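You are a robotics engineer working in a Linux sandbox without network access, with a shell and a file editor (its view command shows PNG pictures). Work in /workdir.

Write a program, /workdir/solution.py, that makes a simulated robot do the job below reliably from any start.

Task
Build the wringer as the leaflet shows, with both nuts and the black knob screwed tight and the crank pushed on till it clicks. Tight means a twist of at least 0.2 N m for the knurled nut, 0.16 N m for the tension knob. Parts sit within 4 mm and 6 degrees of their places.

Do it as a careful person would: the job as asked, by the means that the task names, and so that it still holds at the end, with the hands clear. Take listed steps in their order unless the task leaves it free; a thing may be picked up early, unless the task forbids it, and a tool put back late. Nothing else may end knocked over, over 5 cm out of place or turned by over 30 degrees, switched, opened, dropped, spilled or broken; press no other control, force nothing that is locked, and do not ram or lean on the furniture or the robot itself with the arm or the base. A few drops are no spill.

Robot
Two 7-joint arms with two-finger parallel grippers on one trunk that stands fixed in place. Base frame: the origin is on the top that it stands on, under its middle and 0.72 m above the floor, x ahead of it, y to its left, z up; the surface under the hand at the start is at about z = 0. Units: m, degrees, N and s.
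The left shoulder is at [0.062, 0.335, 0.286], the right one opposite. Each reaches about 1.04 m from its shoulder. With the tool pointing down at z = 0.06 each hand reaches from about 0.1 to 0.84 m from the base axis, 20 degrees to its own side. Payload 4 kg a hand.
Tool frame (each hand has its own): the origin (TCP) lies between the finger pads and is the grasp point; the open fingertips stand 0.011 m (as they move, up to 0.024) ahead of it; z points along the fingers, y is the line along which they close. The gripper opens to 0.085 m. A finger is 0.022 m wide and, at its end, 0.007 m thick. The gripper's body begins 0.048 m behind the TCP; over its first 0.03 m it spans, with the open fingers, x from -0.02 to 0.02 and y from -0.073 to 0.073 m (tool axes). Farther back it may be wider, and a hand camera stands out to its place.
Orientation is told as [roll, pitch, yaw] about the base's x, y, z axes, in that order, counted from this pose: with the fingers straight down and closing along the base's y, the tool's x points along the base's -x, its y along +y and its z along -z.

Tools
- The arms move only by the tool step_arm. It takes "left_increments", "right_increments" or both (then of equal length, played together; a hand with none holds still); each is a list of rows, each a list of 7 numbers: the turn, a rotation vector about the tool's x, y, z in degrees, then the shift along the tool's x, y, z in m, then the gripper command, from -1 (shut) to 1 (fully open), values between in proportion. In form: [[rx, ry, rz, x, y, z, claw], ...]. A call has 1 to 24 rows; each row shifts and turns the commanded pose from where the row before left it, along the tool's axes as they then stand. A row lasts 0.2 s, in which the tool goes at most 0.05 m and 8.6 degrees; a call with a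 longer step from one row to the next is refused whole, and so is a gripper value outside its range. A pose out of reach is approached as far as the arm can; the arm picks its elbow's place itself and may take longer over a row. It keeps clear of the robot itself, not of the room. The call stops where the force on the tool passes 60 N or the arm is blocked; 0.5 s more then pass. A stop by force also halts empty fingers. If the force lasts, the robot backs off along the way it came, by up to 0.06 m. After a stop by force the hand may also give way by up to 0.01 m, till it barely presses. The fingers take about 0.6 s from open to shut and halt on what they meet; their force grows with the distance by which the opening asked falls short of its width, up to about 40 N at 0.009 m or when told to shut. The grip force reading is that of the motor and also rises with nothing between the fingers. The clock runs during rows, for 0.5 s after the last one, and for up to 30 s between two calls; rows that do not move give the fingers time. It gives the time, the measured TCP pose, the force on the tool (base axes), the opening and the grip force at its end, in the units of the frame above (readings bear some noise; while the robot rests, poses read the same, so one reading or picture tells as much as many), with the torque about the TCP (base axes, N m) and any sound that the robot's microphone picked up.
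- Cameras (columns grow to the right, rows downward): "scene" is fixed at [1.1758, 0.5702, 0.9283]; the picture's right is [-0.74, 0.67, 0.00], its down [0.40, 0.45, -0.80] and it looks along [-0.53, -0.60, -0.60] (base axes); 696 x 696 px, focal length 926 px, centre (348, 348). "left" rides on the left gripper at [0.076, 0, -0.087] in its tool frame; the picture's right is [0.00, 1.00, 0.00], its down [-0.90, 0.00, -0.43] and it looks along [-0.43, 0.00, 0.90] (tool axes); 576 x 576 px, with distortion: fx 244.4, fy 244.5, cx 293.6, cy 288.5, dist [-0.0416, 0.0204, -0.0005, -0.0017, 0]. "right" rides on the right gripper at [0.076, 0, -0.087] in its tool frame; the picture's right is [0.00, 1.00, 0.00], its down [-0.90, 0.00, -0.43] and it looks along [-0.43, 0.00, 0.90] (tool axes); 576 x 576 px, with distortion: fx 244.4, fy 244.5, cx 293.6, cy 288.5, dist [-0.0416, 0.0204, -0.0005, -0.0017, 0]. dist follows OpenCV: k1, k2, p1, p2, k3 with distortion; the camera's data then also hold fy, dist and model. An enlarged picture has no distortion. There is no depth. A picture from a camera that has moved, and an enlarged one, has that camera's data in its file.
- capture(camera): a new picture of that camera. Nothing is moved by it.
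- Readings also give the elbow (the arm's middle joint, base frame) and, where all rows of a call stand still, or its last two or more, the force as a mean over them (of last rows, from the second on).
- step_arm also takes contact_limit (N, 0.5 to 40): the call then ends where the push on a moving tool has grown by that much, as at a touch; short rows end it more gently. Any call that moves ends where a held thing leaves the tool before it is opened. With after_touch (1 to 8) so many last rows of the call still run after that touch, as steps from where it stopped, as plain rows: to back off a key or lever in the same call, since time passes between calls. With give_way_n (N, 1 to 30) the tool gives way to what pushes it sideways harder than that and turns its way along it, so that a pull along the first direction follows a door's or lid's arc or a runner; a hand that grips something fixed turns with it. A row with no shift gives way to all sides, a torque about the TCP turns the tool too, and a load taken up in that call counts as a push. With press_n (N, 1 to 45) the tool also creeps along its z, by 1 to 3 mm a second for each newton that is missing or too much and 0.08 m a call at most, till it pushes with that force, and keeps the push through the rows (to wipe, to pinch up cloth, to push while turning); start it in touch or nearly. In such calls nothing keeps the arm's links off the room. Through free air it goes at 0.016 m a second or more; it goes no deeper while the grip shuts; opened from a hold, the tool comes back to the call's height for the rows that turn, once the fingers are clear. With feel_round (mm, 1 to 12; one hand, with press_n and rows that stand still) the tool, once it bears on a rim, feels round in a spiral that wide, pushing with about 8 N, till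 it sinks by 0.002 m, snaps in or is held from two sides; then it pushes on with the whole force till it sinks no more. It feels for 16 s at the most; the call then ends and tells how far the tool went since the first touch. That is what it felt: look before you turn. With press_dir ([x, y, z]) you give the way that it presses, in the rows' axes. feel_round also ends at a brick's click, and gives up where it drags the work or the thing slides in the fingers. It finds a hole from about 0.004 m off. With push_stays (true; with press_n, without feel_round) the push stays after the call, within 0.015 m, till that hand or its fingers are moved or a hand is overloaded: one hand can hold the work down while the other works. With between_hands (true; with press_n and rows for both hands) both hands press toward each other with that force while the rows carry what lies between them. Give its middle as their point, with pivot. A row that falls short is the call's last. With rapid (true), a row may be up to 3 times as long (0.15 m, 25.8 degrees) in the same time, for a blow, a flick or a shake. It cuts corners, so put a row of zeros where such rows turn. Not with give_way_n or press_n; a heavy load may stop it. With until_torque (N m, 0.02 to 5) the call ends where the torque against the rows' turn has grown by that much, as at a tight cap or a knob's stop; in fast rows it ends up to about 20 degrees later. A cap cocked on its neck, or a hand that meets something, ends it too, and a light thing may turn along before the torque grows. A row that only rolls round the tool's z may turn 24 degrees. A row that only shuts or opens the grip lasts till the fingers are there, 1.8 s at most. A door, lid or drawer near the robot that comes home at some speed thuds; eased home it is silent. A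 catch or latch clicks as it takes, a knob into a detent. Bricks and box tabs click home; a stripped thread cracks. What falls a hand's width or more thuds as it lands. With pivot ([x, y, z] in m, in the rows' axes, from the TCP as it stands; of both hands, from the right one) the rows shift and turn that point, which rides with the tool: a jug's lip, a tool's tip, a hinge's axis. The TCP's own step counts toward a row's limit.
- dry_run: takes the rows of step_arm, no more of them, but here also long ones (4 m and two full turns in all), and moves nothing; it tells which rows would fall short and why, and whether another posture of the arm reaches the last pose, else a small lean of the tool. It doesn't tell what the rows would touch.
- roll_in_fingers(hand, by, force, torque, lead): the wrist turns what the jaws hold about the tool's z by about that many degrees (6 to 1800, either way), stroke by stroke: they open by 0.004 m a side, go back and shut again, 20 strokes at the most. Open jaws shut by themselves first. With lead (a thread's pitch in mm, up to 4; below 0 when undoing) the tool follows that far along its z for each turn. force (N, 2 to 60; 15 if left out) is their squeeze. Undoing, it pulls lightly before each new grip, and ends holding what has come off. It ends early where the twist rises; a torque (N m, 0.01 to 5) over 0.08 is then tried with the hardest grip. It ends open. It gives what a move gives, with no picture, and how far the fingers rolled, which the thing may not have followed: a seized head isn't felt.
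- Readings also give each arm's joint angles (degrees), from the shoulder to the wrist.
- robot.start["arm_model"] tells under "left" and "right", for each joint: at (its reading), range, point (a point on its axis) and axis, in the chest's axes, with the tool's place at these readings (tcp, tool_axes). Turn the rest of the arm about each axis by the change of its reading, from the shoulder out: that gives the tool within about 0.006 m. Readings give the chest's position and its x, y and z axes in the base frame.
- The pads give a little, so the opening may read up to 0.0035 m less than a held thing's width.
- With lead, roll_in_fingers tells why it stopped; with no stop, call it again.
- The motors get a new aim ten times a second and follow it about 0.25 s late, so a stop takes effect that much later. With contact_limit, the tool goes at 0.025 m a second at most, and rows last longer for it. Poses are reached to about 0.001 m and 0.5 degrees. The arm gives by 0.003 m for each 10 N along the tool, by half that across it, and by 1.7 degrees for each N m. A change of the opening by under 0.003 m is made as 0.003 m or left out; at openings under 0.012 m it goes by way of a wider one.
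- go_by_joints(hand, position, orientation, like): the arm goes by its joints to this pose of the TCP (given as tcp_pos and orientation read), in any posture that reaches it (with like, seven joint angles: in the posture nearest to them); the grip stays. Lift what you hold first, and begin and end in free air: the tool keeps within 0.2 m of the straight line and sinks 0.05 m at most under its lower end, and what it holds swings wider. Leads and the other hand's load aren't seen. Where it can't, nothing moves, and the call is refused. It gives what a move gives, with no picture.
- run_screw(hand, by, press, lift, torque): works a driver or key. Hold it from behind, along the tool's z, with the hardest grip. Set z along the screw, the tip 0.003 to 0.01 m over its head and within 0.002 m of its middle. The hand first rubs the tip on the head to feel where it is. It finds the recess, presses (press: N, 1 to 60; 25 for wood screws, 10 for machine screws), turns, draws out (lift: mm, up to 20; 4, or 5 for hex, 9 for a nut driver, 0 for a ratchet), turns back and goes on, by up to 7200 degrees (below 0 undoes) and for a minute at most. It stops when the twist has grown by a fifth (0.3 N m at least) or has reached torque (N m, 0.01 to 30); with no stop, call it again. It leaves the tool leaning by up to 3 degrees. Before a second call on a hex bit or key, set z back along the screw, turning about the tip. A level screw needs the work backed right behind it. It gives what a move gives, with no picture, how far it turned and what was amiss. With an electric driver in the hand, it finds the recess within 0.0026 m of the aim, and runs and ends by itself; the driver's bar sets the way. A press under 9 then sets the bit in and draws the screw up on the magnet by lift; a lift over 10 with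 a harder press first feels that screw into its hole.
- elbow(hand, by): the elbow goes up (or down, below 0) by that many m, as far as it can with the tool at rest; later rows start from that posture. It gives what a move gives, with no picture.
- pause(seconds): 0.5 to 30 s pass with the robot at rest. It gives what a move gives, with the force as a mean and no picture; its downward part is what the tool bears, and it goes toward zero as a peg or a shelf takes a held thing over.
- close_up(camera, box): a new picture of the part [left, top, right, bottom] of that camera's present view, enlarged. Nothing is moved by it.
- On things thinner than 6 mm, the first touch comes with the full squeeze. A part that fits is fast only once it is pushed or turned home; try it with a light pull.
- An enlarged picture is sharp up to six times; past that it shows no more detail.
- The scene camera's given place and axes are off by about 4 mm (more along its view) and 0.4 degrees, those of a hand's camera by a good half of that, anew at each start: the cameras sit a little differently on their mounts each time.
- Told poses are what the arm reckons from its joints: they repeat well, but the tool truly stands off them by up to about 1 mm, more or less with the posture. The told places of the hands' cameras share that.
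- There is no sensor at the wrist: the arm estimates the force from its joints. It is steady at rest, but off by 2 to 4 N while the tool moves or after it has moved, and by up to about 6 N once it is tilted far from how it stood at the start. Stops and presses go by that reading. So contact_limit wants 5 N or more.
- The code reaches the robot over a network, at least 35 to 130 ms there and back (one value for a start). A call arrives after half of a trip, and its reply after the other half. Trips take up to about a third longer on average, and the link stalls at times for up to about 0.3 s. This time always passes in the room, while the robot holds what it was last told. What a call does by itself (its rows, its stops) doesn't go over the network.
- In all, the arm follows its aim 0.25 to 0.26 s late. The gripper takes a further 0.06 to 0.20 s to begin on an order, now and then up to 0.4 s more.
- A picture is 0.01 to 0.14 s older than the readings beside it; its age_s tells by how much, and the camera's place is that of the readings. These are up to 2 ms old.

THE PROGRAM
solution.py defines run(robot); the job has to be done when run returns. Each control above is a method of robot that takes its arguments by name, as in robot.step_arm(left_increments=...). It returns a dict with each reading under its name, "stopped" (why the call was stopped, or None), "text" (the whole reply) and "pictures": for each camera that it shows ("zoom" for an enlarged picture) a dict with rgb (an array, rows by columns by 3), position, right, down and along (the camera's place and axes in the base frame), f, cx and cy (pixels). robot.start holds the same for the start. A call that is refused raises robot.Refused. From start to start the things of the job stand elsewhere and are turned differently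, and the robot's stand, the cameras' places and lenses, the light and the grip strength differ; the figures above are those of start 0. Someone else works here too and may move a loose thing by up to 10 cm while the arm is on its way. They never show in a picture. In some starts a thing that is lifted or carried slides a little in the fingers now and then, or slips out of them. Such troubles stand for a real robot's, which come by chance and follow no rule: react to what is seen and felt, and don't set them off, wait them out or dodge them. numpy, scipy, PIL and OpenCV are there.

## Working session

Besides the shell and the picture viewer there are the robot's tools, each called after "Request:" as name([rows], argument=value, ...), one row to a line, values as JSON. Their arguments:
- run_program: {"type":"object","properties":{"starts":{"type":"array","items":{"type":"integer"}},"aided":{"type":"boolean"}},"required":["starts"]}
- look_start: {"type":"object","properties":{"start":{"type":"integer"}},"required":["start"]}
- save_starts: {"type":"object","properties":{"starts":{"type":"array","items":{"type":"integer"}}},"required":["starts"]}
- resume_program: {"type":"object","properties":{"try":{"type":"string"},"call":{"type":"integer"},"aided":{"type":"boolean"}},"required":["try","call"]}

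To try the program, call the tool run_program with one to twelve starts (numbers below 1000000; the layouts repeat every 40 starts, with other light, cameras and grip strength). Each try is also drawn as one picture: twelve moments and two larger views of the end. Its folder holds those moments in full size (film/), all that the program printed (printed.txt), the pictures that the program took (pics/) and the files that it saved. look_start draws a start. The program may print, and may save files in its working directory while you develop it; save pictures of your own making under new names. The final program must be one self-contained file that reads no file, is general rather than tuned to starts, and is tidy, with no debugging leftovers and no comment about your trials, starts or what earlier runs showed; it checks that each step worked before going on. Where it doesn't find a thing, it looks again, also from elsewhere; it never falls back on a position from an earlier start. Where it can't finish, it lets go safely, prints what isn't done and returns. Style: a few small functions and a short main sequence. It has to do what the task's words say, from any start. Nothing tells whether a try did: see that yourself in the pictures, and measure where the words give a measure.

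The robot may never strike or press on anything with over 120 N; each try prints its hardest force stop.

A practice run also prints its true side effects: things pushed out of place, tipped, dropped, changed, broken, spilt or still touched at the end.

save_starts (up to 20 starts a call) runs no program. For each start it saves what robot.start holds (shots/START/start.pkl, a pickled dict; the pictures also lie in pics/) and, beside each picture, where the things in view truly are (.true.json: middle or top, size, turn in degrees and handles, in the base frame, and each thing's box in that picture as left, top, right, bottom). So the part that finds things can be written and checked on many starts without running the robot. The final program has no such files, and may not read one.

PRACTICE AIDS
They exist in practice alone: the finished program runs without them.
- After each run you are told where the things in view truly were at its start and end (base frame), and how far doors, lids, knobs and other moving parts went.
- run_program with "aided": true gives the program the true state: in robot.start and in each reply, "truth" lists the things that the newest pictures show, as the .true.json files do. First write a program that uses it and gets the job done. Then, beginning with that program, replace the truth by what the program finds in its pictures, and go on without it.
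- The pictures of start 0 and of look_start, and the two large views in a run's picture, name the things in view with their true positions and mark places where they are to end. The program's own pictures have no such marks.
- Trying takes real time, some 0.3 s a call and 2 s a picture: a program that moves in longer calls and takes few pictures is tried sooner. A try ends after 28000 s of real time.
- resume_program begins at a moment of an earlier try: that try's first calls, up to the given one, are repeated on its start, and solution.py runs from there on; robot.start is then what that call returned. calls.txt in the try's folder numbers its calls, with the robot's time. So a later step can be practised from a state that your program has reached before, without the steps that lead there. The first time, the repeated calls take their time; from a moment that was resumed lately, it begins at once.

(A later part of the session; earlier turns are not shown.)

```bash
cd /workdir && cat src/00_head.py src/10_geometry.py src/20_parts.py src/25_kinds.py
```

```text
import itertools
from dataclasses import dataclass
from functools import lru_cache

import cv2
import numpy as np
from scipy.spatial import ConvexHull
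from scipy.spatial.transform import Rotation

# ---------------------------------------------------------------- geometry (mm and degrees throughout)

X, Y, Z = np.eye(3)


def unit(v):
    v = np.asarray(v, float)
    return v / np.maximum(np.linalg.norm(v, axis=-1, keepdims=True), 1e-9)


def pose(position=(0, 0, 0), axes=np.eye(3)):
    result = np.eye(4)
    result[:3, :3], result[:3, 3] = axes, position
    return result


def shift(x=0.0, y=0.0, z=0.0):
    return pose((x, y, z))


def turn(axis, degrees):
    return pose(axes=Rotation.from_rotvec(unit(axis) * np.radians(degrees)).as_matrix())


def inverse(t):
    return pose(-t[:3, :3].T @ t[:3, 3], t[:3, :3].T)


def apply(t, points):
    return np.asarray(points, float) @ t[:3, :3].T + t[:3, 3]


def twist(step):
    """The pose for a shift (first three numbers) and a rotation vector (last three)."""
    return pose(step[:3], Rotation.from_rotvec(step[3:], degrees=True).as_matrix())


def untwist(t):
    return np.r_[t[:3, 3], Rotation.from_matrix(t[:3, :3]).as_rotvec(degrees=True)]


def angle(a, b):
    return np.degrees(np.arccos(np.clip(unit(a) @ unit(b), -1, 1)))


def swing(a, b):
    """The shortest turn that takes direction a to direction b."""
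    axis = np.cross(a, b)
    if np.linalg.norm(axis) < 1e-6:
        axis = np.cross(a, (0.3, 0.5, 0.8))
    return turn(axis, angle(a, b))


def box(x, y, z, chamfer=0.0):
    """Corners of a box from its three spans; the chamfer runs round its top."""
    x, y, z = sorted(x), sorted(y), sorted(z)
    corners = [(a, b, c) for a in x for b in y for c in (z[0], z[1] - chamfer)]
    if chamfer:
        corners += [(a, b, z[1]) for a in (x[0] + chamfer, x[1] - chamfer) for b in (y[0] + chamfer, y[1] - chamfer)]
    return np.array(corners, float)


def rod(profile, at=np.eye(4), sides=24):
    """Corners of a turned piece from (height, radius) pairs along the z of `at`."""
    a = np.arange(sides) * 2 * np.pi / sides
    return apply(at, np.vstack([np.c_[r * np.cos(a), r * np.sin(a), np.full(sides, z)] for z, r in profile]))


def hull_edges(corners):
    """The face planes of a convex piece, and its edges as (start, end, normal, normal)."""
    hull = ConvexHull(corners)
    planes = hull.equations
    same = np.abs(planes[:, None] - planes[None]).max(2) < 1e-4
    face = same.argmax(1)
    edges = [(*corners[np.delete(hull.simplices[i], k)], planes[i, :3], planes[j, :3])
             for i in range(len(planes)) for k, j in enumerate(hull.neighbors[i]) if face[i] < face[j]]
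    return planes[np.unique(face)], edges


class Shape:
    """A body made of convex pieces, with sample points along its edges and round the mouths of its holes."""

    def __init__(self, pieces, holes=(), bevel=0.0, spacing=2.0):
        self.pieces, self.bevel = pieces, bevel
        hulls = [hull_edges(p) for p in pieces]
        self.planes = np.vstack([planes for planes, _ in hulls])
        self.first = np.cumsum([0] + [len(planes) for planes, _ in hulls[:-1]])
        self.corners = np.vstack(pieces)
        self.middle = (self.corners.min(0) + self.corners.max(0)) / 2
        self.radius = np.linalg.norm(self.corners - self.middle, axis=1).max()
        samples = []
        for a, b, n1, n2 in (edge for _, edges in hulls for edge in edges):
            count = max(1, round(np.linalg.norm(b - a) / spacing))
            samples += [(a + (b - a) * (i + 0.5) / count, unit(b - a), n1, n2) for i in range(count)]
        samples = np.array(samples)
        beside = [self.distance(samples[:, 0] + 0.3 * samples[:, i] - 0.1 * samples[:, 5 - i]) < 0 for i in (2, 3)]
        covered = self.distance(samples[:, 0] + 0.3 * unit(samples[:, 2] + samples[:, 3])) < 0
        samples = samples[~(beside[0] | beside[1]) & ~covered]
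        self.skin = samples[:, 0]
        crease = (samples[:, 2] * samples[:, 3]).sum(1) < 0.85
        for at, radius in holes:
            ring = apply(at, [(radius * np.cos(a), radius * np.sin(a), 0) for a in np.arange(24) * np.pi / 12])
            samples = np.vstack([samples, [(p, unit(np.cross(at[:3, 2], p - at[:3, 3])), at[:3, 2], at[:3, 2]) for p in ring]])
        self.samples = samples
        self.crease = np.r_[crease, np.ones(len(samples) - len(crease), bool)]

    def distance(self, points):
        """Roughly how far each point lies outside the body; below zero inside."""
        heights = points @ self.planes[:, :3].T + self.planes[:, 3]
        return np.maximum.reduceat(heights, self.first, axis=1).min(1)

    def hides(self, points, eye, margin=-0.3):
        """Which points have the body, grown by the margin, between them and the eye."""
        rays = eye - points
        along = np.clip(((self.middle - points) * rays).sum(1) / (rays * rays).sum(1), 0, 1)
        near = np.linalg.norm(points + along[:, None] * rays - self.middle, axis=1) < self.radius + 3
        hidden = np.zeros(len(points), bool)
        if near.any():
            height = points[near] @ self.planes[:, :3].T + self.planes[:, 3] - margin
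            climb = rays[near] @ self.planes[:, :3].T
            crossing = -height / np.where(np.abs(climb) < 1e-9, 1e-9, climb)
            enter = np.maximum.reduceat(np.where(climb < 0, crossing, 0), self.first, axis=1)
            leave = np.minimum.reduceat(np.where(climb >= 0, crossing, 1), self.first, axis=1)
            hidden[near] = (np.maximum(enter, 0) < leave).any(1)
        return hidden

    def edges_from(self, eye, most):
        """Points, directions and outline flags of the edges that the body shows to the eye, up to so many."""
        point, tangent, n1, n2 = self.samples.transpose(1, 0, 2)
        view = unit(eye - point)
        facing1, facing2 = (view * n1).sum(1), (view * n2).sum(1)
        outline = facing1 * facing2 < 0
        shown = np.flatnonzero(outline | (self.crease & (facing1 > 0.1) & (facing2 > 0.1)))
        shown = shown[::1 + len(shown) // most]
        shown = shown[~self.hides(point[shown], eye)]
        point, tangent, n1, n2, view, outline = (a[shown] for a in (point, tangent, n1, n2, view, outline))
        sideways = unit(np.cross(tangent, view))
        flip = np.where((sideways * (n1 + n2)).sum(1) < 0, -1, 1)[:, None]
        outward = np.where(outline[:, None], sideways * flip, unit(n1 + n2))
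        core = point - self.bevel * (n1 + n2) / (1 + (n1 * n2).sum(1, keepdims=True))
        return core + self.bevel * outward, tangent * flip, outline

# ---------------------------------------------------------------- the kit (each shape stands as it does in the wringer)

SIDES = (1, -1)
ALONG_Y = turn(X, -90)


def frame_shape():
    pieces = [box((-60, 85.5), (-148.5, 148.5), (11, 23.5), 1.2)]
    for s in SIDES:
        y = (s * 119, s * 131)
        pieces += [box((-31, 31), y, (23.5, 78)), box((15, 31), y, (78, 199), 2), box((-31, -15), y, (78, 199), 2),
                   box((31, 78), y, (88.5, 100.5)), box((57, 69), y, (23.5, 88.5)),
                   rod([(199, 3), (224, 3), (225, 2)], shift(-s * 23, s * 125), 12),
                   rod([(100.5, 3.9), (114, 3.9), (115, 2.9)], shift(62, s * 125), 12),
                   box((-12, 12), (s * 101, s * 106), (23.5, 28), 1)]
        pieces += [box((t * 31, t * 35.5), (s * 58, s * 82), (23.5, 28), 1) for t in SIDES]
    return Shape(pieces, bevel=0.4, spacing=3)


def pan_shape():
    walls = [box((s * 27.3, s * 29), (-100, 100), (2, 24)) for s in SIDES]
    walls += [box((-27.3, 27.3), (s * 98.3, s * 100), (2, 24)) for s in SIDES]
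    return Shape([box((-29, 29), (-100, 100), (0, 2))] + walls, spacing=4)


def lips(height):
    return [box((s * 14.6, s * 21), (t * 6.6, t * 11), (0, height)) for s in SIDES for t in SIDES]


def roller_shape(*extra):
    return Shape([rod([(-97.3, 20), (-96.3, 21), (96.3, 21), (97.3, 20)], ALONG_Y),
                  rod([(-112.8, 7), (-110.8, 9), (110.8, 9), (112.8, 7)], ALONG_Y, 16),
                  rod([(-141, 6), (141, 6)], ALONG_Y, 16), *extra], spacing=4)


def plate_shape(half_width, half_length, height, holes, bevel):
    mouths = [(shift(x, y, height), radius) for x, y, radius in holes]
    return Shape([box((-half_width, half_width), (-half_length, half_length), (0, height))], mouths, bevel, spacing=4)


def knob_shape():
    lobes = np.array([(s * x * k, t * y * k, z) for s in SIDES for t in SIDES for x, y in ((1.2, 19.2), (3.3, 18.2), (7.8, 13.5))
                      for z, k in ((31, 0.93), (32.5, 1), (43, 1), (46, 0.84))])
    return Shape([apply(turn(Z, a), lobes) for a in (0, 60, 120)]
                 + [rod([(24, 7.7), (31, 7.7)]), rod([(0, 2.8), (0.7, 3.5), (24, 3.5)], sides=16)], spacing=1.5)


def crank_shape():
    outline = ((6.2, 10), (9, 8.8), (10.2, 6), (10.2, -63.5), (9, -66.3), (6.2, -67.5))
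    arm = np.array([(s * x, y, z) for s in SIDES for y in (19.2, 25.8) for x, z in outline])
    return Shape([rod([(0, 10.5), (19.2, 10.5)], ALONG_Y), arm,
                  rod([(25.8, 10.6), (78.5, 10.6), (81.5, 8.6)], shift(z=-58.4) @ ALONG_Y)], [(turn(X, 90), 5.15)])


FRAME = frame_shape()
BOARD = Shape([box((-74, 245), (-429, 431), (0, 9))], bevel=0.4, spacing=6)
STAND = Shape([rod([(9, 11.2), (35, 11.2)], shift(153, 325))], [(shift(153, 325, 35), 5)])
CRADLE = Shape([box((s * 11 - 39.7, s * 17 - 39.7), (257, 323), (9, 40.5)) for s in SIDES], bevel=0.4)
PAN = pan_shape()
FORK = Shape([box((-14.6, 14.6), (-11, 11), (0, 8.5))] + lips(60)
             + [box((s * 6.5, s * 14.6), (-11, 11), (8.5, 60), 1.9) for s in SIDES], bevel=0.4)
DRIVE = roller_shape(rod([(141, 4.8), (158.3, 4.8), (159, 4.1)], ALONG_Y, 16))
ROLLER = roller_shape()
BLOCK = Shape([box((-14.6, 14.6), (-11, 11), (0, 21.8)), rod([(21.8, 4), (43.8, 4), (45, 2.8)], sides=16)] + lips(21.8),
              bevel=0.3, spacing=1.5)
BUFFER = Shape([rod([(0, 11), (16, 11)])], [(shift(z=16), 4.5), (turn(X, 180), 4.5)], spacing=1.5)
BAR = plate_shape(13, 136, 8, [(0, s * 125, 4.55) for s in SIDES], 0.3)
BRIDGE = plate_shape(30, 140, 14, [(-s * 23, s * 125, 3.3) for s in SIDES] + [(0, 0, 4.2)], 1)
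NUT = Shape([rod([(5, 13.5), (15, 13.5)]), rod([(0, 7.7), (5, 7.7)])], [(shift(z=15), 3.3), (turn(X, 180), 3.3)], spacing=1.5)
KNOB = knob_shape()
FEED = plate_shape(23, 136, 8, [(0, s * 125, 4.3) for s in SIDES], 0.3)
CRANK = crank_shape()

# Colours are spans of log(red / green), log(blue / green) and log brightness, all against the kit board's.
BLUE = ((-1.5, -0.2), (0.18, 1.2), (-1.6, 1))
RED = ((0.33, 2), (-0.6, 0.05), (-1.3, 0.6))
YELLOW = ((-0.12, 0.45), (-2.5, -0.42), (-2.2, 0.5))
WOOD = ((0.02, 0.2), (-0.33, -0.08), (-0.5, 0.4))
WHITE = ((-0.25, 0.06), (-0.07, 0.3), (0.08, 1))
GREY = ((-0.22, 0.03), (0.045, 0.4), (-0.8, 1))
BLACK = ((-0.25, 0.12), (-0.08, 0.4), (-5, -0.6))


def resting(up, step, period=360):
    """The ways to lie with one direction of a part upward."""
    return [[turn(Z, yaw) @ swing(up, Z) for yaw in np.arange(0, period, step)]]


def tumbled(*tilts):
    """The ways for a round part to lie with its axis so far from upright."""
    return [[turn(Z, yaw) @ turn(Y, tilt) for yaw in np.arange(0, 360, 18 / max(np.sin(np.radians(tilt)), 0.05))] for tilt in tilts]


@dataclass(eq=False)
class Kind:
    name: str
    shape: Shape
    colour: tuple
    girth: float
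    rests: list
    count: int = 1
    axis: tuple = None


KINDS = {kind.name: kind for kind in (
    Kind("frame", FRAME, BLUE, 120, resting(Z, 4)),
    Kind("drip pan", PAN, GREY, 58, resting(Z, 4, 180)),
    Kind("fork", FORK, YELLOW, 30, resting(Z, 12, 180) + resting(Y, 12) + resting(X, 12), 2),
    Kind("drive roller", DRIVE, WHITE, 42, resting(Z, 3), axis=Y),
    Kind("pressure roller", ROLLER, RED, 42, resting(Z, 3, 180), axis=Y),
    Kind("block", BLOCK, GREY, 26, resting(Z, 12, 180) + resting(Y, 12) + resting(X, 12) + resting((0, 0.75, -0.66), 12), 2),
    Kind("buffer", BUFFER, BLACK, 20, tumbled(0, 25, 50, 90), 2, Z),
    Kind("bar", BAR, GREY, 26, resting(Z, 2.5, 180)),
    Kind("bridge", BRIDGE, BLUE, 60, resting(Z, 3, 180)),
    Kind("nut", NUT, YELLOW, 24, tumbled(0, 22, 45, 68, 90, 140, 180), 2, Z),
    Kind("knob", KNOB, BLACK, 30, resting(Z, 12, 60) + resting(-Z, 12, 60) + tumbled(67, 90, 110)),
    Kind("feed board", FEED, WOOD, 46, resting(Z, 2.5, 180)),
    Kind("crank", CRANK, BLUE, 20, resting(Z, 10) + resting(X, 10) + resting(-X, 10)),
)}
```

```bash
cd /workdir && cat src/30_gripper.py src/40_views.py src/45_search.py
```

```text
# ---------------------------------------------------------------- the robot's own build

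DOWN = pose(axes=np.diag([-1.0, 1.0, -1.0]))
SHOULDER = np.array([60, 330, 285.8])
UPPER_ARM, FOREARM, WRIST_TO_TCP = 420.8, 314.4, 309.5
FULLY_OPEN = 85


def fingertip(opening):
    """How far the fingertips stand ahead of the TCP."""
    return np.sqrt(57.5 ** 2 - (opening / 2 - 5.7) ** 2) - 33


class PadEdges:
    """The edges of the finger pads that the hand's own camera always sees."""

    middle = np.zeros(3)

    def __init__(self, opening):
        lines = np.array([((11, 1.5, -36), (11, 1.5, -6)), ((11, 6.6, -36), (11, 6.6, -6)), ((11, 2.3, -37.4), (11, 6, -37.4)),
                          ((10.3, 1, -2.4), (10.3, 6, -2.4)), ((-11, 0, -34), (-11, 0, -7)), ((-5, 0, 0), (5, 0, 0))])
        lines = np.vstack([(lines + (0, opening / 2, fingertip(opening))) * (1, s, 1) for s in SIDES])
        self.points = np.vstack([np.linspace(a, b, 12) for a, b in lines])
        self.tangents = np.repeat(unit(lines[:, 1] - lines[:, 0]), 12, axis=0)

    def edges_from(self, *_):
        return self.points, self.tangents, np.ones(len(self.points), bool)


@lru_cache(None)
def fingers(opening):
    """Pads, links and palm in the tool's frame."""
    y, tip, knee = opening / 2, fingertip(opening), -60.5 - 0.325 * opening
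    links = ((8, [(y + 7, tip - 2), (y + 15, tip - 10), (y + 17, tip - 38), (y + 3, tip - 38)]),
             (13.5, [(y + 16, tip - 30), (y + 32, tip - 47), (68, knee), (62, knee - 7), (28, -90), (y + 3, tip - 38)]),
             (19.5, [(y + 2, tip - 42), (y + 12, tip - 42), (20, -82), (6, -74)]))
    pad = ((11, tip - 37.5), (11, tip - 3), (8, tip))
    pads = [np.array([(t * x, s * a, z) for t in SIDES for x, z in pad for a in (y, y + 7)]) for s in SIDES]
    pieces = [np.array([(t * x, s * a, b) for t in SIDES for a, b in outline]) for x, outline in links for s in SIDES]
    return Shape(pads + pieces + [box((-20, 20), (-25, 25), (-97, -50))], spacing=4)


WRIST = Shape([rod([(-78, 30), (-97, 38), (-142, 38)], sides=12), rod([(-142, 47), (-340, 47)], sides=12),
               box((-57, -30), (-22, 22), (-117, -78)), box((35, 100), (-14, 14), (-118, -76)),
               box((35, 82), (-47, 47), (-162, -138))], spacing=10)


def wrapped(degrees):
    return (degrees + 180) % 360 - 180


def wrist_from_shoulder(tool, side):
    return tool[:3, 3] - WRIST_TO_TCP * tool[:3, 2] - SHOULDER * (1, side, 1)


def posture(tool, side):
    """Joint angles for a pose with the elbow up, or None where the arm has no reach to spare."""
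    wrist = wrist_from_shoulder(tool, side)
    span = np.linalg.norm(wrist)
    if not 252 < span < 722:
        return None
    bend = np.degrees(np.arccos((span ** 2 - UPPER_ARM ** 2 - FOREARM ** 2) / (2 * UPPER_ARM * FOREARM)))
    lean = angle(wrist, Z) - np.degrees(np.arccos((span ** 2 + UPPER_ARM ** 2 - FOREARM ** 2) / (2 * UPPER_ARM * span)))
    bearing = np.degrees(np.arctan2(wrist[1], wrist[0]))
    rest = (turn(Z, bearing) @ turn(Y, lean + bend))[:3, :3].T @ tool[:3, :3] * (-1, -1, 1)
    swivel = np.degrees(np.arctan(rest[1, 2] / (rest[0, 2] + 1e-9)))
    rest = turn(Z, -swivel)[:3, :3] @ rest
    nod, roll = np.degrees(np.arctan2((rest[0, 2], rest[1, 0]), (rest[2, 2], rest[1, 1])))
    roll = wrapped(roll + swivel) - swivel
    if abs(nod) > 110 or max(abs(roll), abs(roll + swivel)) > 160:
        return None
    return np.array([-side * bearing, lean, 0, bend, side * swivel, nod, side * roll])

# ---------------------------------------------------------------- pictures, and shapes fitted to their edges

TILE = 576
BOARD_SPOTS = np.array([(x, y, 9) for x in range(-65, 240, 12) for y in range(-420, 425, 12) if abs(y) > 155], float)


def camera_pose(picture):
    axes = Rotation.from_matrix(np.c_[picture["right"], picture["down"], picture["along"]]).as_matrix()
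    return pose(1000 * np.array(picture["position"]), axes)


class View:
    """Enlarged pictures from one spot, joined into one, with the camera that took them."""

    def __init__(self, tiles, correction, blockers=()):
        self.camera = camera_pose(tiles[-1]) @ correction
        self.eye, self.f, self.blockers = self.camera[:3, 3], tiles[-1]["f"], list(blockers)
        centres = np.array([(t["cx"] - 0.5, t["cy"] - 0.5) for t in tiles])
        scales = np.array([self.f / t["f"] for t in tiles])
        self.centre = centres[0] * scales[0]
        self.size = np.rint(self.centre - centres[-1] + TILE).astype(int)
        self.projection = np.c_[self.f * np.eye(3, 2), (*self.centre, 1)] @ inverse(self.camera)[:3]
        ramp = np.minimum(np.arange(1, TILE + 1), np.arange(TILE, 0, -1)).astype(np.float32)
        fade, total = np.outer(ramp, ramp)[..., None], 1e-3
        for tile, centre, scale in zip(tiles, centres, scales):
            placing = np.c_[scale * np.eye(2), self.centre - scale * centre]
            total = total + cv2.warpAffine(np.dstack([tile["rgb"] * fade / 255, fade]), placing, self.size.tolist())
        self.rgb = total[..., :3] / total[..., 3:]
        self.lab = cv2.GaussianBlur(cv2.cvtColor(self.rgb, cv2.COLOR_RGB2Lab) * np.float32((1, 1.5, 1.5)), (0, 0), 0.8)

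    def project(self, points):
        if not points.size:
            return points[..., :2]
        return cv2.perspectiveTransform(points.reshape(1, -1, 3), self.projection).reshape(*points.shape[:-1], 2)

    def sample(self, image, points):
        return cv2.remap(image, self.project(np.float32(points)), None, cv2.INTER_NEAREST)

    def scale(self, points):
        """Pixels to the millimetre at these points."""
        return self.f / np.maximum((points - self.eye) @ self.camera[:3, 2], 1)

    def shows(self, points, others=()):
        pixels = self.project(points)
        shown = ((pixels > 4) & (pixels < self.size - 5)).all(1) & (self.scale(points) < self.f / 10)
        for shape, at in [*self.blockers, *others]:
            shown[shown] = ~shape.hides(apply(inverse(at), points[shown]), apply(inverse(at), self.eye), 0.2)
        return shown

    def edges(self, shape, at, others=(), most=900):
        """A shape's visible edge points, their outward normals in the picture, and which are outline."""
        points, tangents, outline = shape.edges_from(apply(inverse(at), self.eye), most)
        points, tangents = apply(at, points), tangents @ at[:3, :3].T
        along = self.project(points + tangents) - self.project(points)
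        shown = self.shows(points, others) & (np.linalg.norm(along, axis=1) > 0.25 * self.scale(points))
        return points[shown], unit(along[shown, ::-1] * (-1, 1)), outline[shown]

    def nearest_edges(self, points, normals, reach):
        """How far along each normal the likeliest edge lies (mm), and how clear it is (0 to 1)."""
        scale = self.scale(points)[:, None]
        reach = np.maximum(reach * scale, 2)
        steps = np.arange(-int(reach.max()) - 2, int(reach.max()) + 3)
        line = self.project(points)[:, None] + steps[:, None] * normals[:, None]
        beside = normals[:, None, ::-1] * (2, -2)
        profile = sum(cv2.remap(self.lab, np.float32(line + k * beside), None, cv2.INTER_LINEAR, borderMode=cv2.BORDER_REPLICATE)
                      for k in (-1, 0, 1)) / 3
        slope = np.linalg.norm(profile[:, 2:] - profile[:, :-2], axis=2) / 2
        before, here, after = slope[:, :-2], slope[:, 1:-1], slope[:, 2:]
        offset = steps[2:-2] + 0.5 * (before - after) / np.minimum(before - 2 * here + after, -1e-6)
        clarity = np.clip((here - 0.7) / 3, 0, 1) * ((here > before) & (here >= after) & (np.abs(offset) < reach))
        best = (np.arange(len(points)), (clarity * np.minimum(here, 8) ** 0.3 * np.exp(-1.5 * (offset / reach) ** 2)).argmax(1))
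        return np.where(clarity[best] > 0, offset[best] / scale[:, 0], 0), clarity[best]

    def tint(self, colour, board, explained):
        """Where the picture has a colour, leaving out things that are known to have it."""
        logs = np.log(cv2.GaussianBlur(self.rgb, (0, 0), 1.2) + 0.02)
        white = np.log((0.8, 0.75, 0.67))
        if board is not None:
            spots = apply(board, BOARD_SPOTS)
            spots = spots[self.shows(spots)]
            white = np.median(self.sample(logs, spots[None])[0], axis=0) if len(spots) > 30 else white
        tones = cv2.transform(logs - np.float32(white), np.array([(1, -1, 0), (0, -1, 1), (1 / 3, 1 / 3, 1 / 3)]))
        mask = cv2.inRange(tones, *np.transpose(colour))
        for shape, at in explained:
            for piece in shape.pieces:
                outline = cv2.convexHull(np.int32(np.clip(self.project(apply(at, piece)), -9999, 9999)))
                cv2.polylines(cv2.fillConvexPoly(mask, outline, 0), [outline], True, 0, 5)
        return np.float32(mask) / 255

    def pulls(self, points, normals):
        """How far each edge moves along its normal for a shift of its point."""
        slant = ((self.project(points) - self.centre) * normals).sum(1) / self.f
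        return np.c_[normals, -slant] @ self.camera[:3, :3].T


def refine(shape, start, views, spread, reach, others=(), axes=np.eye(3)):
    """Move a shape till its edges lie on those in the views; spread tells how far it may shift along and turn about the axes."""
    pivot = pose(apply(start, shape.middle), axes)
    stiffness = np.diag(1 / np.square(np.array(spread, float)))
    step, at = np.zeros(6), start
    for window in np.geomspace(reach, min(reach, 0.7), 2 + int(2.5 * np.log2(1 + reach))):
        rows, offsets, weights = [], [], []
        for view in views:
            points, normals, _ = view.edges(shape, at, others)
            if len(points):
                offset, clarity = view.nearest_edges(points, normals, window)
                pull = view.pulls(points, normals) @ axes
                rows.append(np.c_[pull, np.radians(np.cross(apply(inverse(pivot), points) - step[:3], pull))])
                offsets.append(offset)
                weights.append(clarity * min(1, 60 / len(points)) / (0.15 + 0.4 / view.scale(points)) ** 2)
        if not rows:
            break
        rows, offsets, weights, change = np.vstack(rows), np.hstack(offsets), np.hstack(weights), np.zeros(6)
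        for tolerance in (window, window / 2, window / 3):
            weighted = rows.T * weights / (1 + ((offsets - rows @ change) / tolerance) ** 2) ** 2
            change = np.linalg.solve(weighted @ rows + stiffness, weighted @ offsets - stiffness @ step)
        step = step + change
        at = pivot @ twist(step) @ inverse(pivot) @ start
    return at


def support(shape, at, views, others=()):
    """The share of a shape's visible edges that the views show where they should be, and how much edge that is."""
    found, total = 0.0, 1.0
    for view in views:
        points, normals, outline = view.edges(shape, at, others)
        if len(points):
            offset, clarity = view.nearest_edges(points, normals, 1.2)
            sector = np.int32(np.arctan2(*normals.T) * 4 / np.pi + 4.5) % 8
            weight = np.where(outline, 1, 0.5) / np.sqrt(np.bincount(sector)[sector] + 3)
            found += weight @ (np.sqrt(clarity) * np.exp(-0.5 * (offset / (0.3 + 0.6 / view.scale(points))) ** 2))
            total += weight.sum()
    return found / total, total


def camera_correction(picture, tool, opening):
    """How a hand's camera truly sits, told by where it sees the pads; None if it doesn't see them well."""
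    view, pads = View([picture], np.eye(4)), PadEdges(opening)
    for offset in sorted(itertools.product((-3.5, 0, 3.5), (-3.5, 0, 3.5), (-7, -3.5, 0, 3.5, 7)), key=np.linalg.norm):
        seen = refine(pads, tool @ shift(*offset), [view], (9, 9, 9, 0.1, 0.1, 0.1), 2.5, axes=tool[:3, :3])
        if support(pads, seen, [view])[0] > 0.75:
            return inverse(view.camera) @ tool @ inverse(seen) @ view.camera
    return None

# ---------------------------------------------------------------- finding parts


def laid(kind, rest, floor):
    """Where a part's anchor lies from its origin, and how high the origin is, when it rests on a floor."""
    return apply(rest, kind.shape.pieces[0].mean(0)), floor - apply(rest, kind.shape.corners)[:, 2].min()


def colour_patches(kind, views, tints, middle, reach):
    """Groups of spots over the bench, the clearest first, where a part's colour stands out."""
    step = np.clip(kind.shape.radius / 22, 2.2, 6)
    line = np.arange(-reach, reach, step)
    anchor, height = laid(kind, kind.rests[0][0], 9)
    grid = np.stack(np.meshgrid(middle[0] + line, middle[1] + line, anchor[2] + height), -1)[:, :, 0]
    share = np.mean([view.sample(tint, grid) for view, tint in zip(views, tints)], axis=0)
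    near, far = (cv2.GaussianBlur(share, (0, 0), kind.girth / step * k) for k in (0.2, 0.9))
    count, labels = cv2.connectedComponents(np.uint8(near - far > 0.1))
    patches = [p for p in (labels == i for i in range(1, count)) if p.sum() * step ** 2 > 0.2 * kind.girth * kind.shape.radius]
    patches.sort(key=lambda p: -(near - far)[p].max())
    return [grid[p][::1 + p.sum() // 500] for p in patches[:6]]


def outline_scores(kind, view, layers, at, moves):
    """How well a part's edges part its colour from the surroundings, for each of the shifts from a pose."""
    points, normals, outline = view.edges(kind.shape, at, most=100)
    if len(points) < 8:
        return np.zeros(len(moves))
    across = np.clip(kind.shape.radius / 35, 1.4, 4) * normals @ view.camera[:3, :2].T
    shifts = np.tile(np.float32(moves), len(points))
    inner, outer = (view.sample(layers, (shifts + np.float32(points + s * across).ravel()).reshape(len(moves), -1, 3)) for s in (-1, 1))
    contrast = np.minimum(cv2.transform(cv2.absdiff(inner, outer), np.array([(1, 1, 1, 0)]) / 15), 1)
    return (contrast * (0.5 + inner[..., 3]) - 0.4 * outline * outer[..., 3]).mean(1) - 0.4


def rough_poses(kind, views, tints, spots, floors):
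    """The likeliest poses over these spots, a few for each way that the part may rest."""
    sight = unit(np.mean([view.eye for view in views], axis=0) - spots.mean(0))
    poses, layers = [], [np.dstack([view.lab, tint]) for view, tint in zip(views, tints)]
    for group in kind.rests:
        ranked = []
        for rest, floor in itertools.product(group, floors):
            anchor, height = laid(kind, rest, floor)
            places = spots + sight * (anchor[2] + height - spots[0, 2]) / sight[2] - anchor
            at = pose(places.mean(0)) @ rest
            score = sum(outline_scores(kind, *seen, at, places - at[:3, 3]) for seen in zip(views, layers))
            ranked.append((score.max(), pose(places[score.argmax()]) @ rest))
        poses += sorted(ranked, key=lambda r: -r[0])[:max(2, 6 // len(kind.rests))]
    best = max(score for score, _ in poses)
    return [at for score, at in poses if score > max(0.45 * best, 0.05)]


def best_fit(kind, starts, views, others):
    """The best of the fits from several rough poses, and the share of its edges that are seen."""
    reach = np.clip(kind.shape.radius / 18, 3, 7)
    fits = [refine(kind.shape, at, views, (6, 6, 8, 12, 12, 10), reach, others) for at in starts]
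    scores = [support(kind.shape, at, views, others) for at in fits]
    best = np.argmax([(share - 0.4) * np.sqrt(total) for share, total in scores])
    return fits[best], scores[best][0]
```

```bash
cd /workdir && cat dev/data.py dev/t_find.py dev/collect_main.py; cat dev/phys_lib.py dev/phys_common.py
```

```text
import glob,pickle,os,time,sys
for f in sorted(glob.glob('/workdir/src/*.py')):exec(compile(open(f).read(),f,'exec'))
np.set_printoptions(precision=2,suppress=True,linewidth=170)
RUNS={int(p.split('start')[1].split('/')[0]):os.path.dirname(p) for p in sorted(glob.glob('/workdir/runs/*/survey.pkl')) if '/014_' not in p}
def load(start):
    d=pickle.load(open(RUNS[start]+'/survey.pkl','rb'));files=sorted(glob.glob(RUNS[start]+'/pics/*_zoom.png'));i=0
    for v in d['views']:
        for t in v['tiles']:t['rgb']=cv2.imread(files[i])[...,::-1].copy();i+=1
    v=[v for v in d['views'] if v['tag']=='right pads'][0];d['corr']=camera_correction(v['tiles'][0],camera_pose(v['tiles'][0])@inverse(v['mount']),v['width'])
    return d
def views_of(d,tag):
    return [View(v['tiles'],d['corr'],[(fingers(85),v['tool'])]) for v in d['views'] if v['tag']==tag]
def draw(view,items,label='',crop=None,size=None):
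    im=(view.rgb[...,::-1]*255).clip(0,255).astype(np.uint8).copy();k=1;o=np.zeros(2)
    if crop is not None:
        c=view.project(crop[0]);h=int(crop[1]*view.scale(crop[0]));o=np.round(c-h);k=size/(2*h)
        im=cv2.warpAffine(im,np.array([[k,0,(0.5-o[0])*k-0.5],[0,k,(0.5-o[1])*k-0.5]]),(size,size),flags=cv2.INTER_CUBIC)
    elif size:k=size/im.shape[1];im=cv2.resize(im,(size,size),interpolation=cv2.INTER_AREA);k=np.array([k,size/view.size[1]])
    for sh,T in items:
        P,n,ol=view.edges(sh,T,[x for x in items if x[1] is not T])
        for uv,oo in zip(view.project(P),ol):
            u,v=((uv-o+.5)*k).astype(int)
            cv2.circle(im,(int(u),int(v)),1,(0,200,0) if oo else (255,0,255),-1)
    cv2.putText(im,str(label),(4,14),0,0.45,(0,0,255),1)
    return im
def sheet(ims,out='/tmp/m.jpg',cols=4):
    ims=list(ims)
    while len(ims)%cols:ims.append(ims[0]*0)
    cv2.imwrite(out,np.vstack([np.hstack(ims[i:i+cols]) for i in range(0,len(ims),cols)]),[1,88])
exec(open('/workdir/dev/data.py').read())
N={'drip pan':'drip pan','fork':'bearing fork','block':'pressure block','buffer':'rubber buffer','bar':'pressure bar','bridge':'bridge plate','nut':'knurled nut','knob':'tension knob'}
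ims=[];bad=[]
for s in [int(a) for a in sys.argv[1:]] or RUNS:
    d=load(s);F=d['F'];V={t:views_of(d,t) for t in('frame','small','plates')};known=[];out=f'{s}:';t0=time.time()
    for name,tag in(('frame','frame'),('pressure roller','frame'),('drive roller','frame'),('bridge','plates'),('bar','plates'),('feed board','plates'),('drip pan','small'),('crank','small'),('fork','small'),('knob','small'),('block','small'),('buffer','small'),('nut','small')):
        k=KINDS[name];vs=V[tag];mid={'frame':np.array((420,-305,0)),'small':apply(F,(100,340,0)),'plates':apply(F,(85,-330,0))}[tag]
        for i in range(k.count):
            t=time.time();others=[(q.shape,a) for q,a in known]+([(CRADLE,F),(STAND,F)] if known else [])
            tints=[v.tint(k.colour,F if known else None,[(q.shape,a) for q,a in known if q.colour==k.colour]) for v in vs];res=[]
            for spots in colour_patches(k,vs,tints,mid,260):
                st=rough_poses(k,vs,tints,spots,(11,) if k.shape.radius>90 else (0,9))
                if st:res.append(best_fit(k,st,vs,others))
                if res and res[-1][1]>0.7:break
            if not res:out+=f'\n   {name} NONE';continue
            at,sc=max(res,key=lambda r:r[1]);known.append((k,at));c=apply(at,k.shape.middle)
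            tr=[x for x in d['truth'] if x['name']==N.get(name,name)]
            if tr:x=min(tr,key=lambda x:np.linalg.norm(np.array(x['centre'])*1000-c));e=np.linalg.norm(np.array(x['centre'])*1000-c);tt=x['tilt']
            else:e=np.linalg.norm(at[:3,3]-F[:3,3]);tt=0
            tilt=angle(at[:3,2],Z) if 'roller' not in name else angle(at[:3,1],Z)
            if name=='buffer':tilt=min(tilt,180-tilt)
            flag=e>6 or (abs(tilt-tt)>6 and name!='crank')
            out+=f" {'**' if flag else ''}{name[:6]} {sc:.2f}"+(f" e{e:.0f} t{tilt:.0f}/{tt}" if flag else '')+(f"#{len(res)}" if len(res)>1 else '')+(f"[{time.time()-t:.0f}s]" if time.time()-t>3 else '')
            if flag or sc<0.5:bad+=[draw(v,[(k.shape,at)],f'{s} {name} {sc:.2f}',(c,k.shape.radius*1.4+10),300) for v in vs]
    print(out,f'({time.time()-t0:.0f}s)',flush=True)
if bad:sheet(bad[:30],cols=6)
import pickle,time
np.set_printoptions(precision=1,suppress=True,linewidth=160)
def down(p,yaw): return shift(*p)@turn(Z,yaw)@DOWN
class Hand:
    def __init__(s,robot,side):
        s.robot,s.side,s.reply,s.opening=robot,side,robot.start,85.;s.s=1 if side=='left' else -1
        p=robot.start['pictures'][side];s.lens=(p['f'],np.array([p['cx'],p['cy']]))
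        s.mount=inverse(s.pose)@pose(np.array(p['position'])*1000,Rotation.from_matrix(np.c_[p['right'],p['down'],p['along']]).as_matrix())
    def get(s,k):return s.reply[f'{s.side}_{k}']
    @property
    def pose(s):return pose(np.array(s.get('tcp_pos'))*1000,Rotation.from_euler('xyz',s.get('orientation'),degrees=True).as_matrix()@DOWN[:3,:3])
    def step(s,rows,**k):
        s.reply=s.robot.step_arm(**{s.side+'_increments':[[float(x) for x in r] for r in rows]},**k);return s.reply
    def move(s,target,speed=45,**k):
        now=s.pose;d=untwist(inverse(now)@target);n=int(max(1,np.ceil(np.linalg.norm(d[:3])/speed),np.ceil(np.linalg.norm(d[3:])/8)))
        rows=[[*(d[3:]/n),*(twist(d*i/n)[:3,:3].T@d[:3]/n/1000),s.opening/42.5-1] for i in range(n)]
        for i in range(0,n,24):
            if s.step(rows[i:i+24],**k)['stopped']:return False
        return True
    def jump(s,t):
        q=posture(t,s.s)
        s.reply=s.robot.go_by_joints(hand=s.side,position=[float(x) for x in t[:3,3]/1000],orientation=[float(x) for x in Rotation.from_matrix(t[:3,:3]@DOWN[:3,:3]).as_euler('xyz',degrees=True)],like=[float(x) for x in q])
    def look(s,pts,tag,n=1):
        c=apply(inverse(s.pose@s.mount),pts);uv=np.clip(c[:,:2]/np.maximum(c[:,2:],20)*s.lens[0]+s.lens[1],0,576)
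        size=int(np.clip(np.ptp(uv,axis=0).max()+8,96*n,576))//n;o=np.clip((uv.min(0)+uv.max(0)-size*n)/2,0,576-size*n).astype(int)
        tiles=[]
        for i in range(n):
            for j in range(n):
                a=o+[j*size,i*size]
                p=dict(s.robot.close_up(camera=s.side,box=[int(a[0]),int(a[1]),int(a[0]+size),int(a[1]+size)])['pictures']['zoom']);p.pop('rgb');tiles.append(p)
        DATA.append(dict(tag=tag,side=s.side,tool=s.pose,mount=s.mount,width=s.get('grip_width')*1000,tiles=tiles))
    def viewpoint(s,target,height,aside):
        out=unit((target-SHOULDER*(1,s.s,1))*(1,1,0))
        for back in range(0,600,20):
            eye=target*(1,1,0)+height*Z+aside*np.cross(Z,out)-back*out
            t=swing((-0.09,0,-1),target-eye)@turn(Z,180)@DOWN
            t=shift(*eye)@t@shift(*-s.mount[:3,3])
            if posture(t,s.s) is not None:return t
DATA=[];LOG=[]
def run(robot):
    t0=time.time()
    tr=robot.start['truth'];tr=tr['things'] if isinstance(tr,dict) else tr
    d=[t for t in tr if t['name']=='drive roller'][0];F=shift(round(d['centre'][0]*1000-141),round(d['centre'][1]*1000-9),0)
    L,R=Hand(robot,'left'),Hand(robot,'right')
    L.jump(down((300,450,300),180));L.look(apply(L.pose,np.vstack(pad_pieces(85))),'left pads')
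    for tag,c,h,half,top,asides in(('frame',(420,-305,0),480,(220,250),0,(-80,80)),('small',apply(F,(100,340,0)),400,(200,190),40,(-60,80)),('plates',apply(F,(85,-330,0)),420,(190,180),30,(60,-80))):
        c=np.array(c,float)
        for a in asides:
            if tag=='frame' and a<0:R.jump(R.viewpoint(c,h,a));R.look(apply(R.pose,np.vstack(pad_pieces(85))),'right pads')
            else:R.move(R.viewpoint(c,h,a))
            pts=c+box((-half[0],half[0]),(-half[1],half[1]),(0,top))
            if tag=='frame':pts=np.vstack([pts,box((250,400),(-450,-150),(0,225))])
            R.look(pts,tag,2)
    pickle.dump(dict(F=F,views=DATA,truth=tr),open('survey.pkl','wb'))
import pickle
np.set_printoptions(precision=1,suppress=True,linewidth=160)
DOWN=np.diag([-1.,1.,-1.])
def down(p,yaw): return shift(*p)@turn(Z,yaw)@pose(axes=DOWN)
def posture(tool,s):
    w=tool[:3,3]-309.5*tool[:3,2]-np.array([60,s*330,285.8]);d=np.linalg.norm(w)
    if not 243<d<735:return None
    bend=np.degrees(np.arccos((d*d-420.8**2-314.4**2)/(2*420.8*314.4)))
    az=np.degrees(np.arctan2(w[1],w[0]));lean=angle(w,Z)-np.degrees(np.arccos((d*d+420.8**2-314.4**2)/(2*420.8*d)))
    rest=(turn(Z,az)@turn(Y,lean+bend))[:3,:3].T@tool[:3,:3]@np.diag([-1,-1,1])
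    a,b,c=Rotation.from_matrix(rest).as_euler('ZYZ',degrees=True)
    return np.array([-s*az,lean,0,bend,s*a,b,s*c])
def tip(w):return 11+np.sqrt(57.5**2-(37-(85.4-w)/2)**2)-44
class Hand:
    def __init__(s,robot,side):s.robot,s.side,s.reply,s.opening=robot,side,robot.start,85.;s.s=1 if side=='left' else -1
    def get(s,k):return s.reply[f'{s.side}_{k}']
    @property
    def pose(s):return pose(np.array(s.get('tcp_pos'))*1000,Rotation.from_euler('xyz',s.get('orientation'),degrees=True).as_matrix()@DOWN)
    def log(s,tag):print(f"{tag:14s} t={s.reply['time']}",s.pose[:3,3],s.get('orientation'),'F',s.get('force'),'T',s.get('ft_torque'),'w',round(s.get('grip_width')*1000,1),s.get('gripper_force'),(s.reply['stopped'] or '')[:70],[l for l in s.reply['text'].split('\n') if 'sound' in l or 'heard' in l or 'reach' in l or 'microphone' in l])
    def step(s,rows,**k):
        s.reply=s.robot.step_arm(**{s.side+'_increments':[[float(x) for x in r] for r in rows]},**k);return s.reply
    def move(s,target,speed=45,**k):
        now=s.pose;d=untwist(inverse(now)@target);n=int(max(1,np.ceil(np.linalg.norm(d[:3])/speed),np.ceil(np.linalg.norm(d[3:])/8)))
        rows=[[*(d[3:]/n),*(twist(d*i/n)[:3,:3].T@d[:3]/n/1000),s.opening/42.5-1] for i in range(n)]
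        for i in range(0,n,24):
            if s.step(rows[i:i+24],**k)['stopped']:return False
        return True
    def settle(s,target):
        for i in range(3):
            s.move(target,20)
            if np.abs(untwist(inverse(s.pose)@target)*[1,1,1,2,2,2]).max()<0.5:break
    def grip(s,w):s.opening=w;s.step([[0]*6+[w/42.5-1]])
    def jump(s,t):
        q=posture(t,s.s)
        s.reply=s.robot.go_by_joints(hand=s.side,position=[float(x) for x in t[:3,3]/1000],orientation=[float(x) for x in Rotation.from_matrix(t[:3,:3]@DOWN).as_euler('xyz',degrees=True)],like=[float(x) for x in q])
    def travel(s,t,h=340):
        def high(a):
            u=shift(z=max(0,h-a[2,3]))@a;sh=np.array([60,s.s*330,0]);d=unit((sh-u[:3,3])*[1,1,0])
            while posture(shift(*(-15*d))@u,s.s) is None and np.linalg.norm((sh-u[:3,3])[:2])>400:u=shift(*(10*d))@u
            return u
        s.move(high(s.pose));up=high(t)
        q=posture(up,s.s);q0=np.array(s.get('joint angles'));d=untwist(up@inverse(s.pose))
        if abs(q[6]-q0[6])>120:s.jump(up)
        else:s.move(up)
        s.move(t)
    def zoom(s,target,half):
        c=apply(inverse(s.pose),target)-[76,0,-87]
        v=np.array([c[1],-0.9023*c[0]-0.431*c[2],-0.431*c[0]+0.9023*c[2]])
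        u=293.6+244.4*v[0]/v[2];w=288.5+244.4*v[1]/v[2];h=min(280,max(48,244.4*half/v[2]))
        u=np.clip(u,h,575-h);w=np.clip(w,h,575-h)
        return s.robot.close_up(camera=s.side,box=[int(u-h),int(w-h),int(u+h),int(w+h)])
def scene(robot,target,half):
    c=SCENE;v=np.array([c['right'],c['down'],c['along']])@(np.array(target)/1000-c['position']);u,w=c['cx']+c['f']*v[0]/v[2],c['cy']+c['f']*v[1]/v[2];h=max(58,c['f']*half/1000/v[2])
    r=robot.close_up(camera='scene',box=[int(u-h),int(w-h),int(u+h),int(w+h)])
    for t in r.get('truth',{}).get('things',[]) if isinstance(r.get('truth'),dict) else r.get('truth',[]):
        p=np.array(t['centre'])*1000
        if np.linalg.norm(p-target)<half:print('      truth',t['name'],p-F[:3,3],t['yaw'],t['tilt'])
    return r
F=shift(400,-280,0)
def pick(h,part,grasp,w0,tag,lift=340):
    t=part@grasp;h.opening=w0
    h.travel(t@shift(z=-70));h.settle(t@shift(z=-30));h.move(t,5,contact_limit=8);h.log(tag+' down');h.grip(0);h.log(tag+' grip')
    h.move(shift(z=30)@h.pose,10);h.log(tag+' lift')
def place(h,seat,grasp,entry,w1,tag,over=3,limit=10,half=45,focus=None):
    t=F@seat@grasp;h.travel(shift(z=entry+25)@t,h=max(340,t[2,3]+entry+25));h.settle(shift(z=entry+6)@t);h.log(tag+' hover')
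    h.zoom(apply(shift(z=entry)@F@seat,focus if focus is not None else [0,0,0]),half)
    h.move(shift(z=-over)@t,5,contact_limit=limit);h.log(tag+' in');print('      left to go',h.pose[:3,3]-t[:3,3])
    if w1:
        h.grip(w1);h.move(shift(z=entry+30)@t,15,contact_limit=10);h.log(tag+' out')
def G(z,yaw,w,x=0,y=0):return down((x,y,z+tip(w)),yaw)
SCENE={'position': np.array([1.1668, 0.3191, 0.7841]), 'right': [-0.6138,  0.7894,  0.    ], 'down': [ 0.4881,  0.3795, -0.786 ], 'along': [-0.6205, -0.4825, -0.6183], 'f': 701.6, 'cx': 348.0, 'cy': 348.0}
def roll(h,tag,**k):
    h.reply=h.robot.roll_in_fingers(hand=h.side,**k);h.log(tag);print('    TEXT',[l for l in h.reply['text'].split('\n') if not l.startswith(('left','right_','chest','time'))],[k for k in h.reply if not k.startswith(('left','right_','chest','time'))]);h.opening=h.get('grip_width')*1000
```

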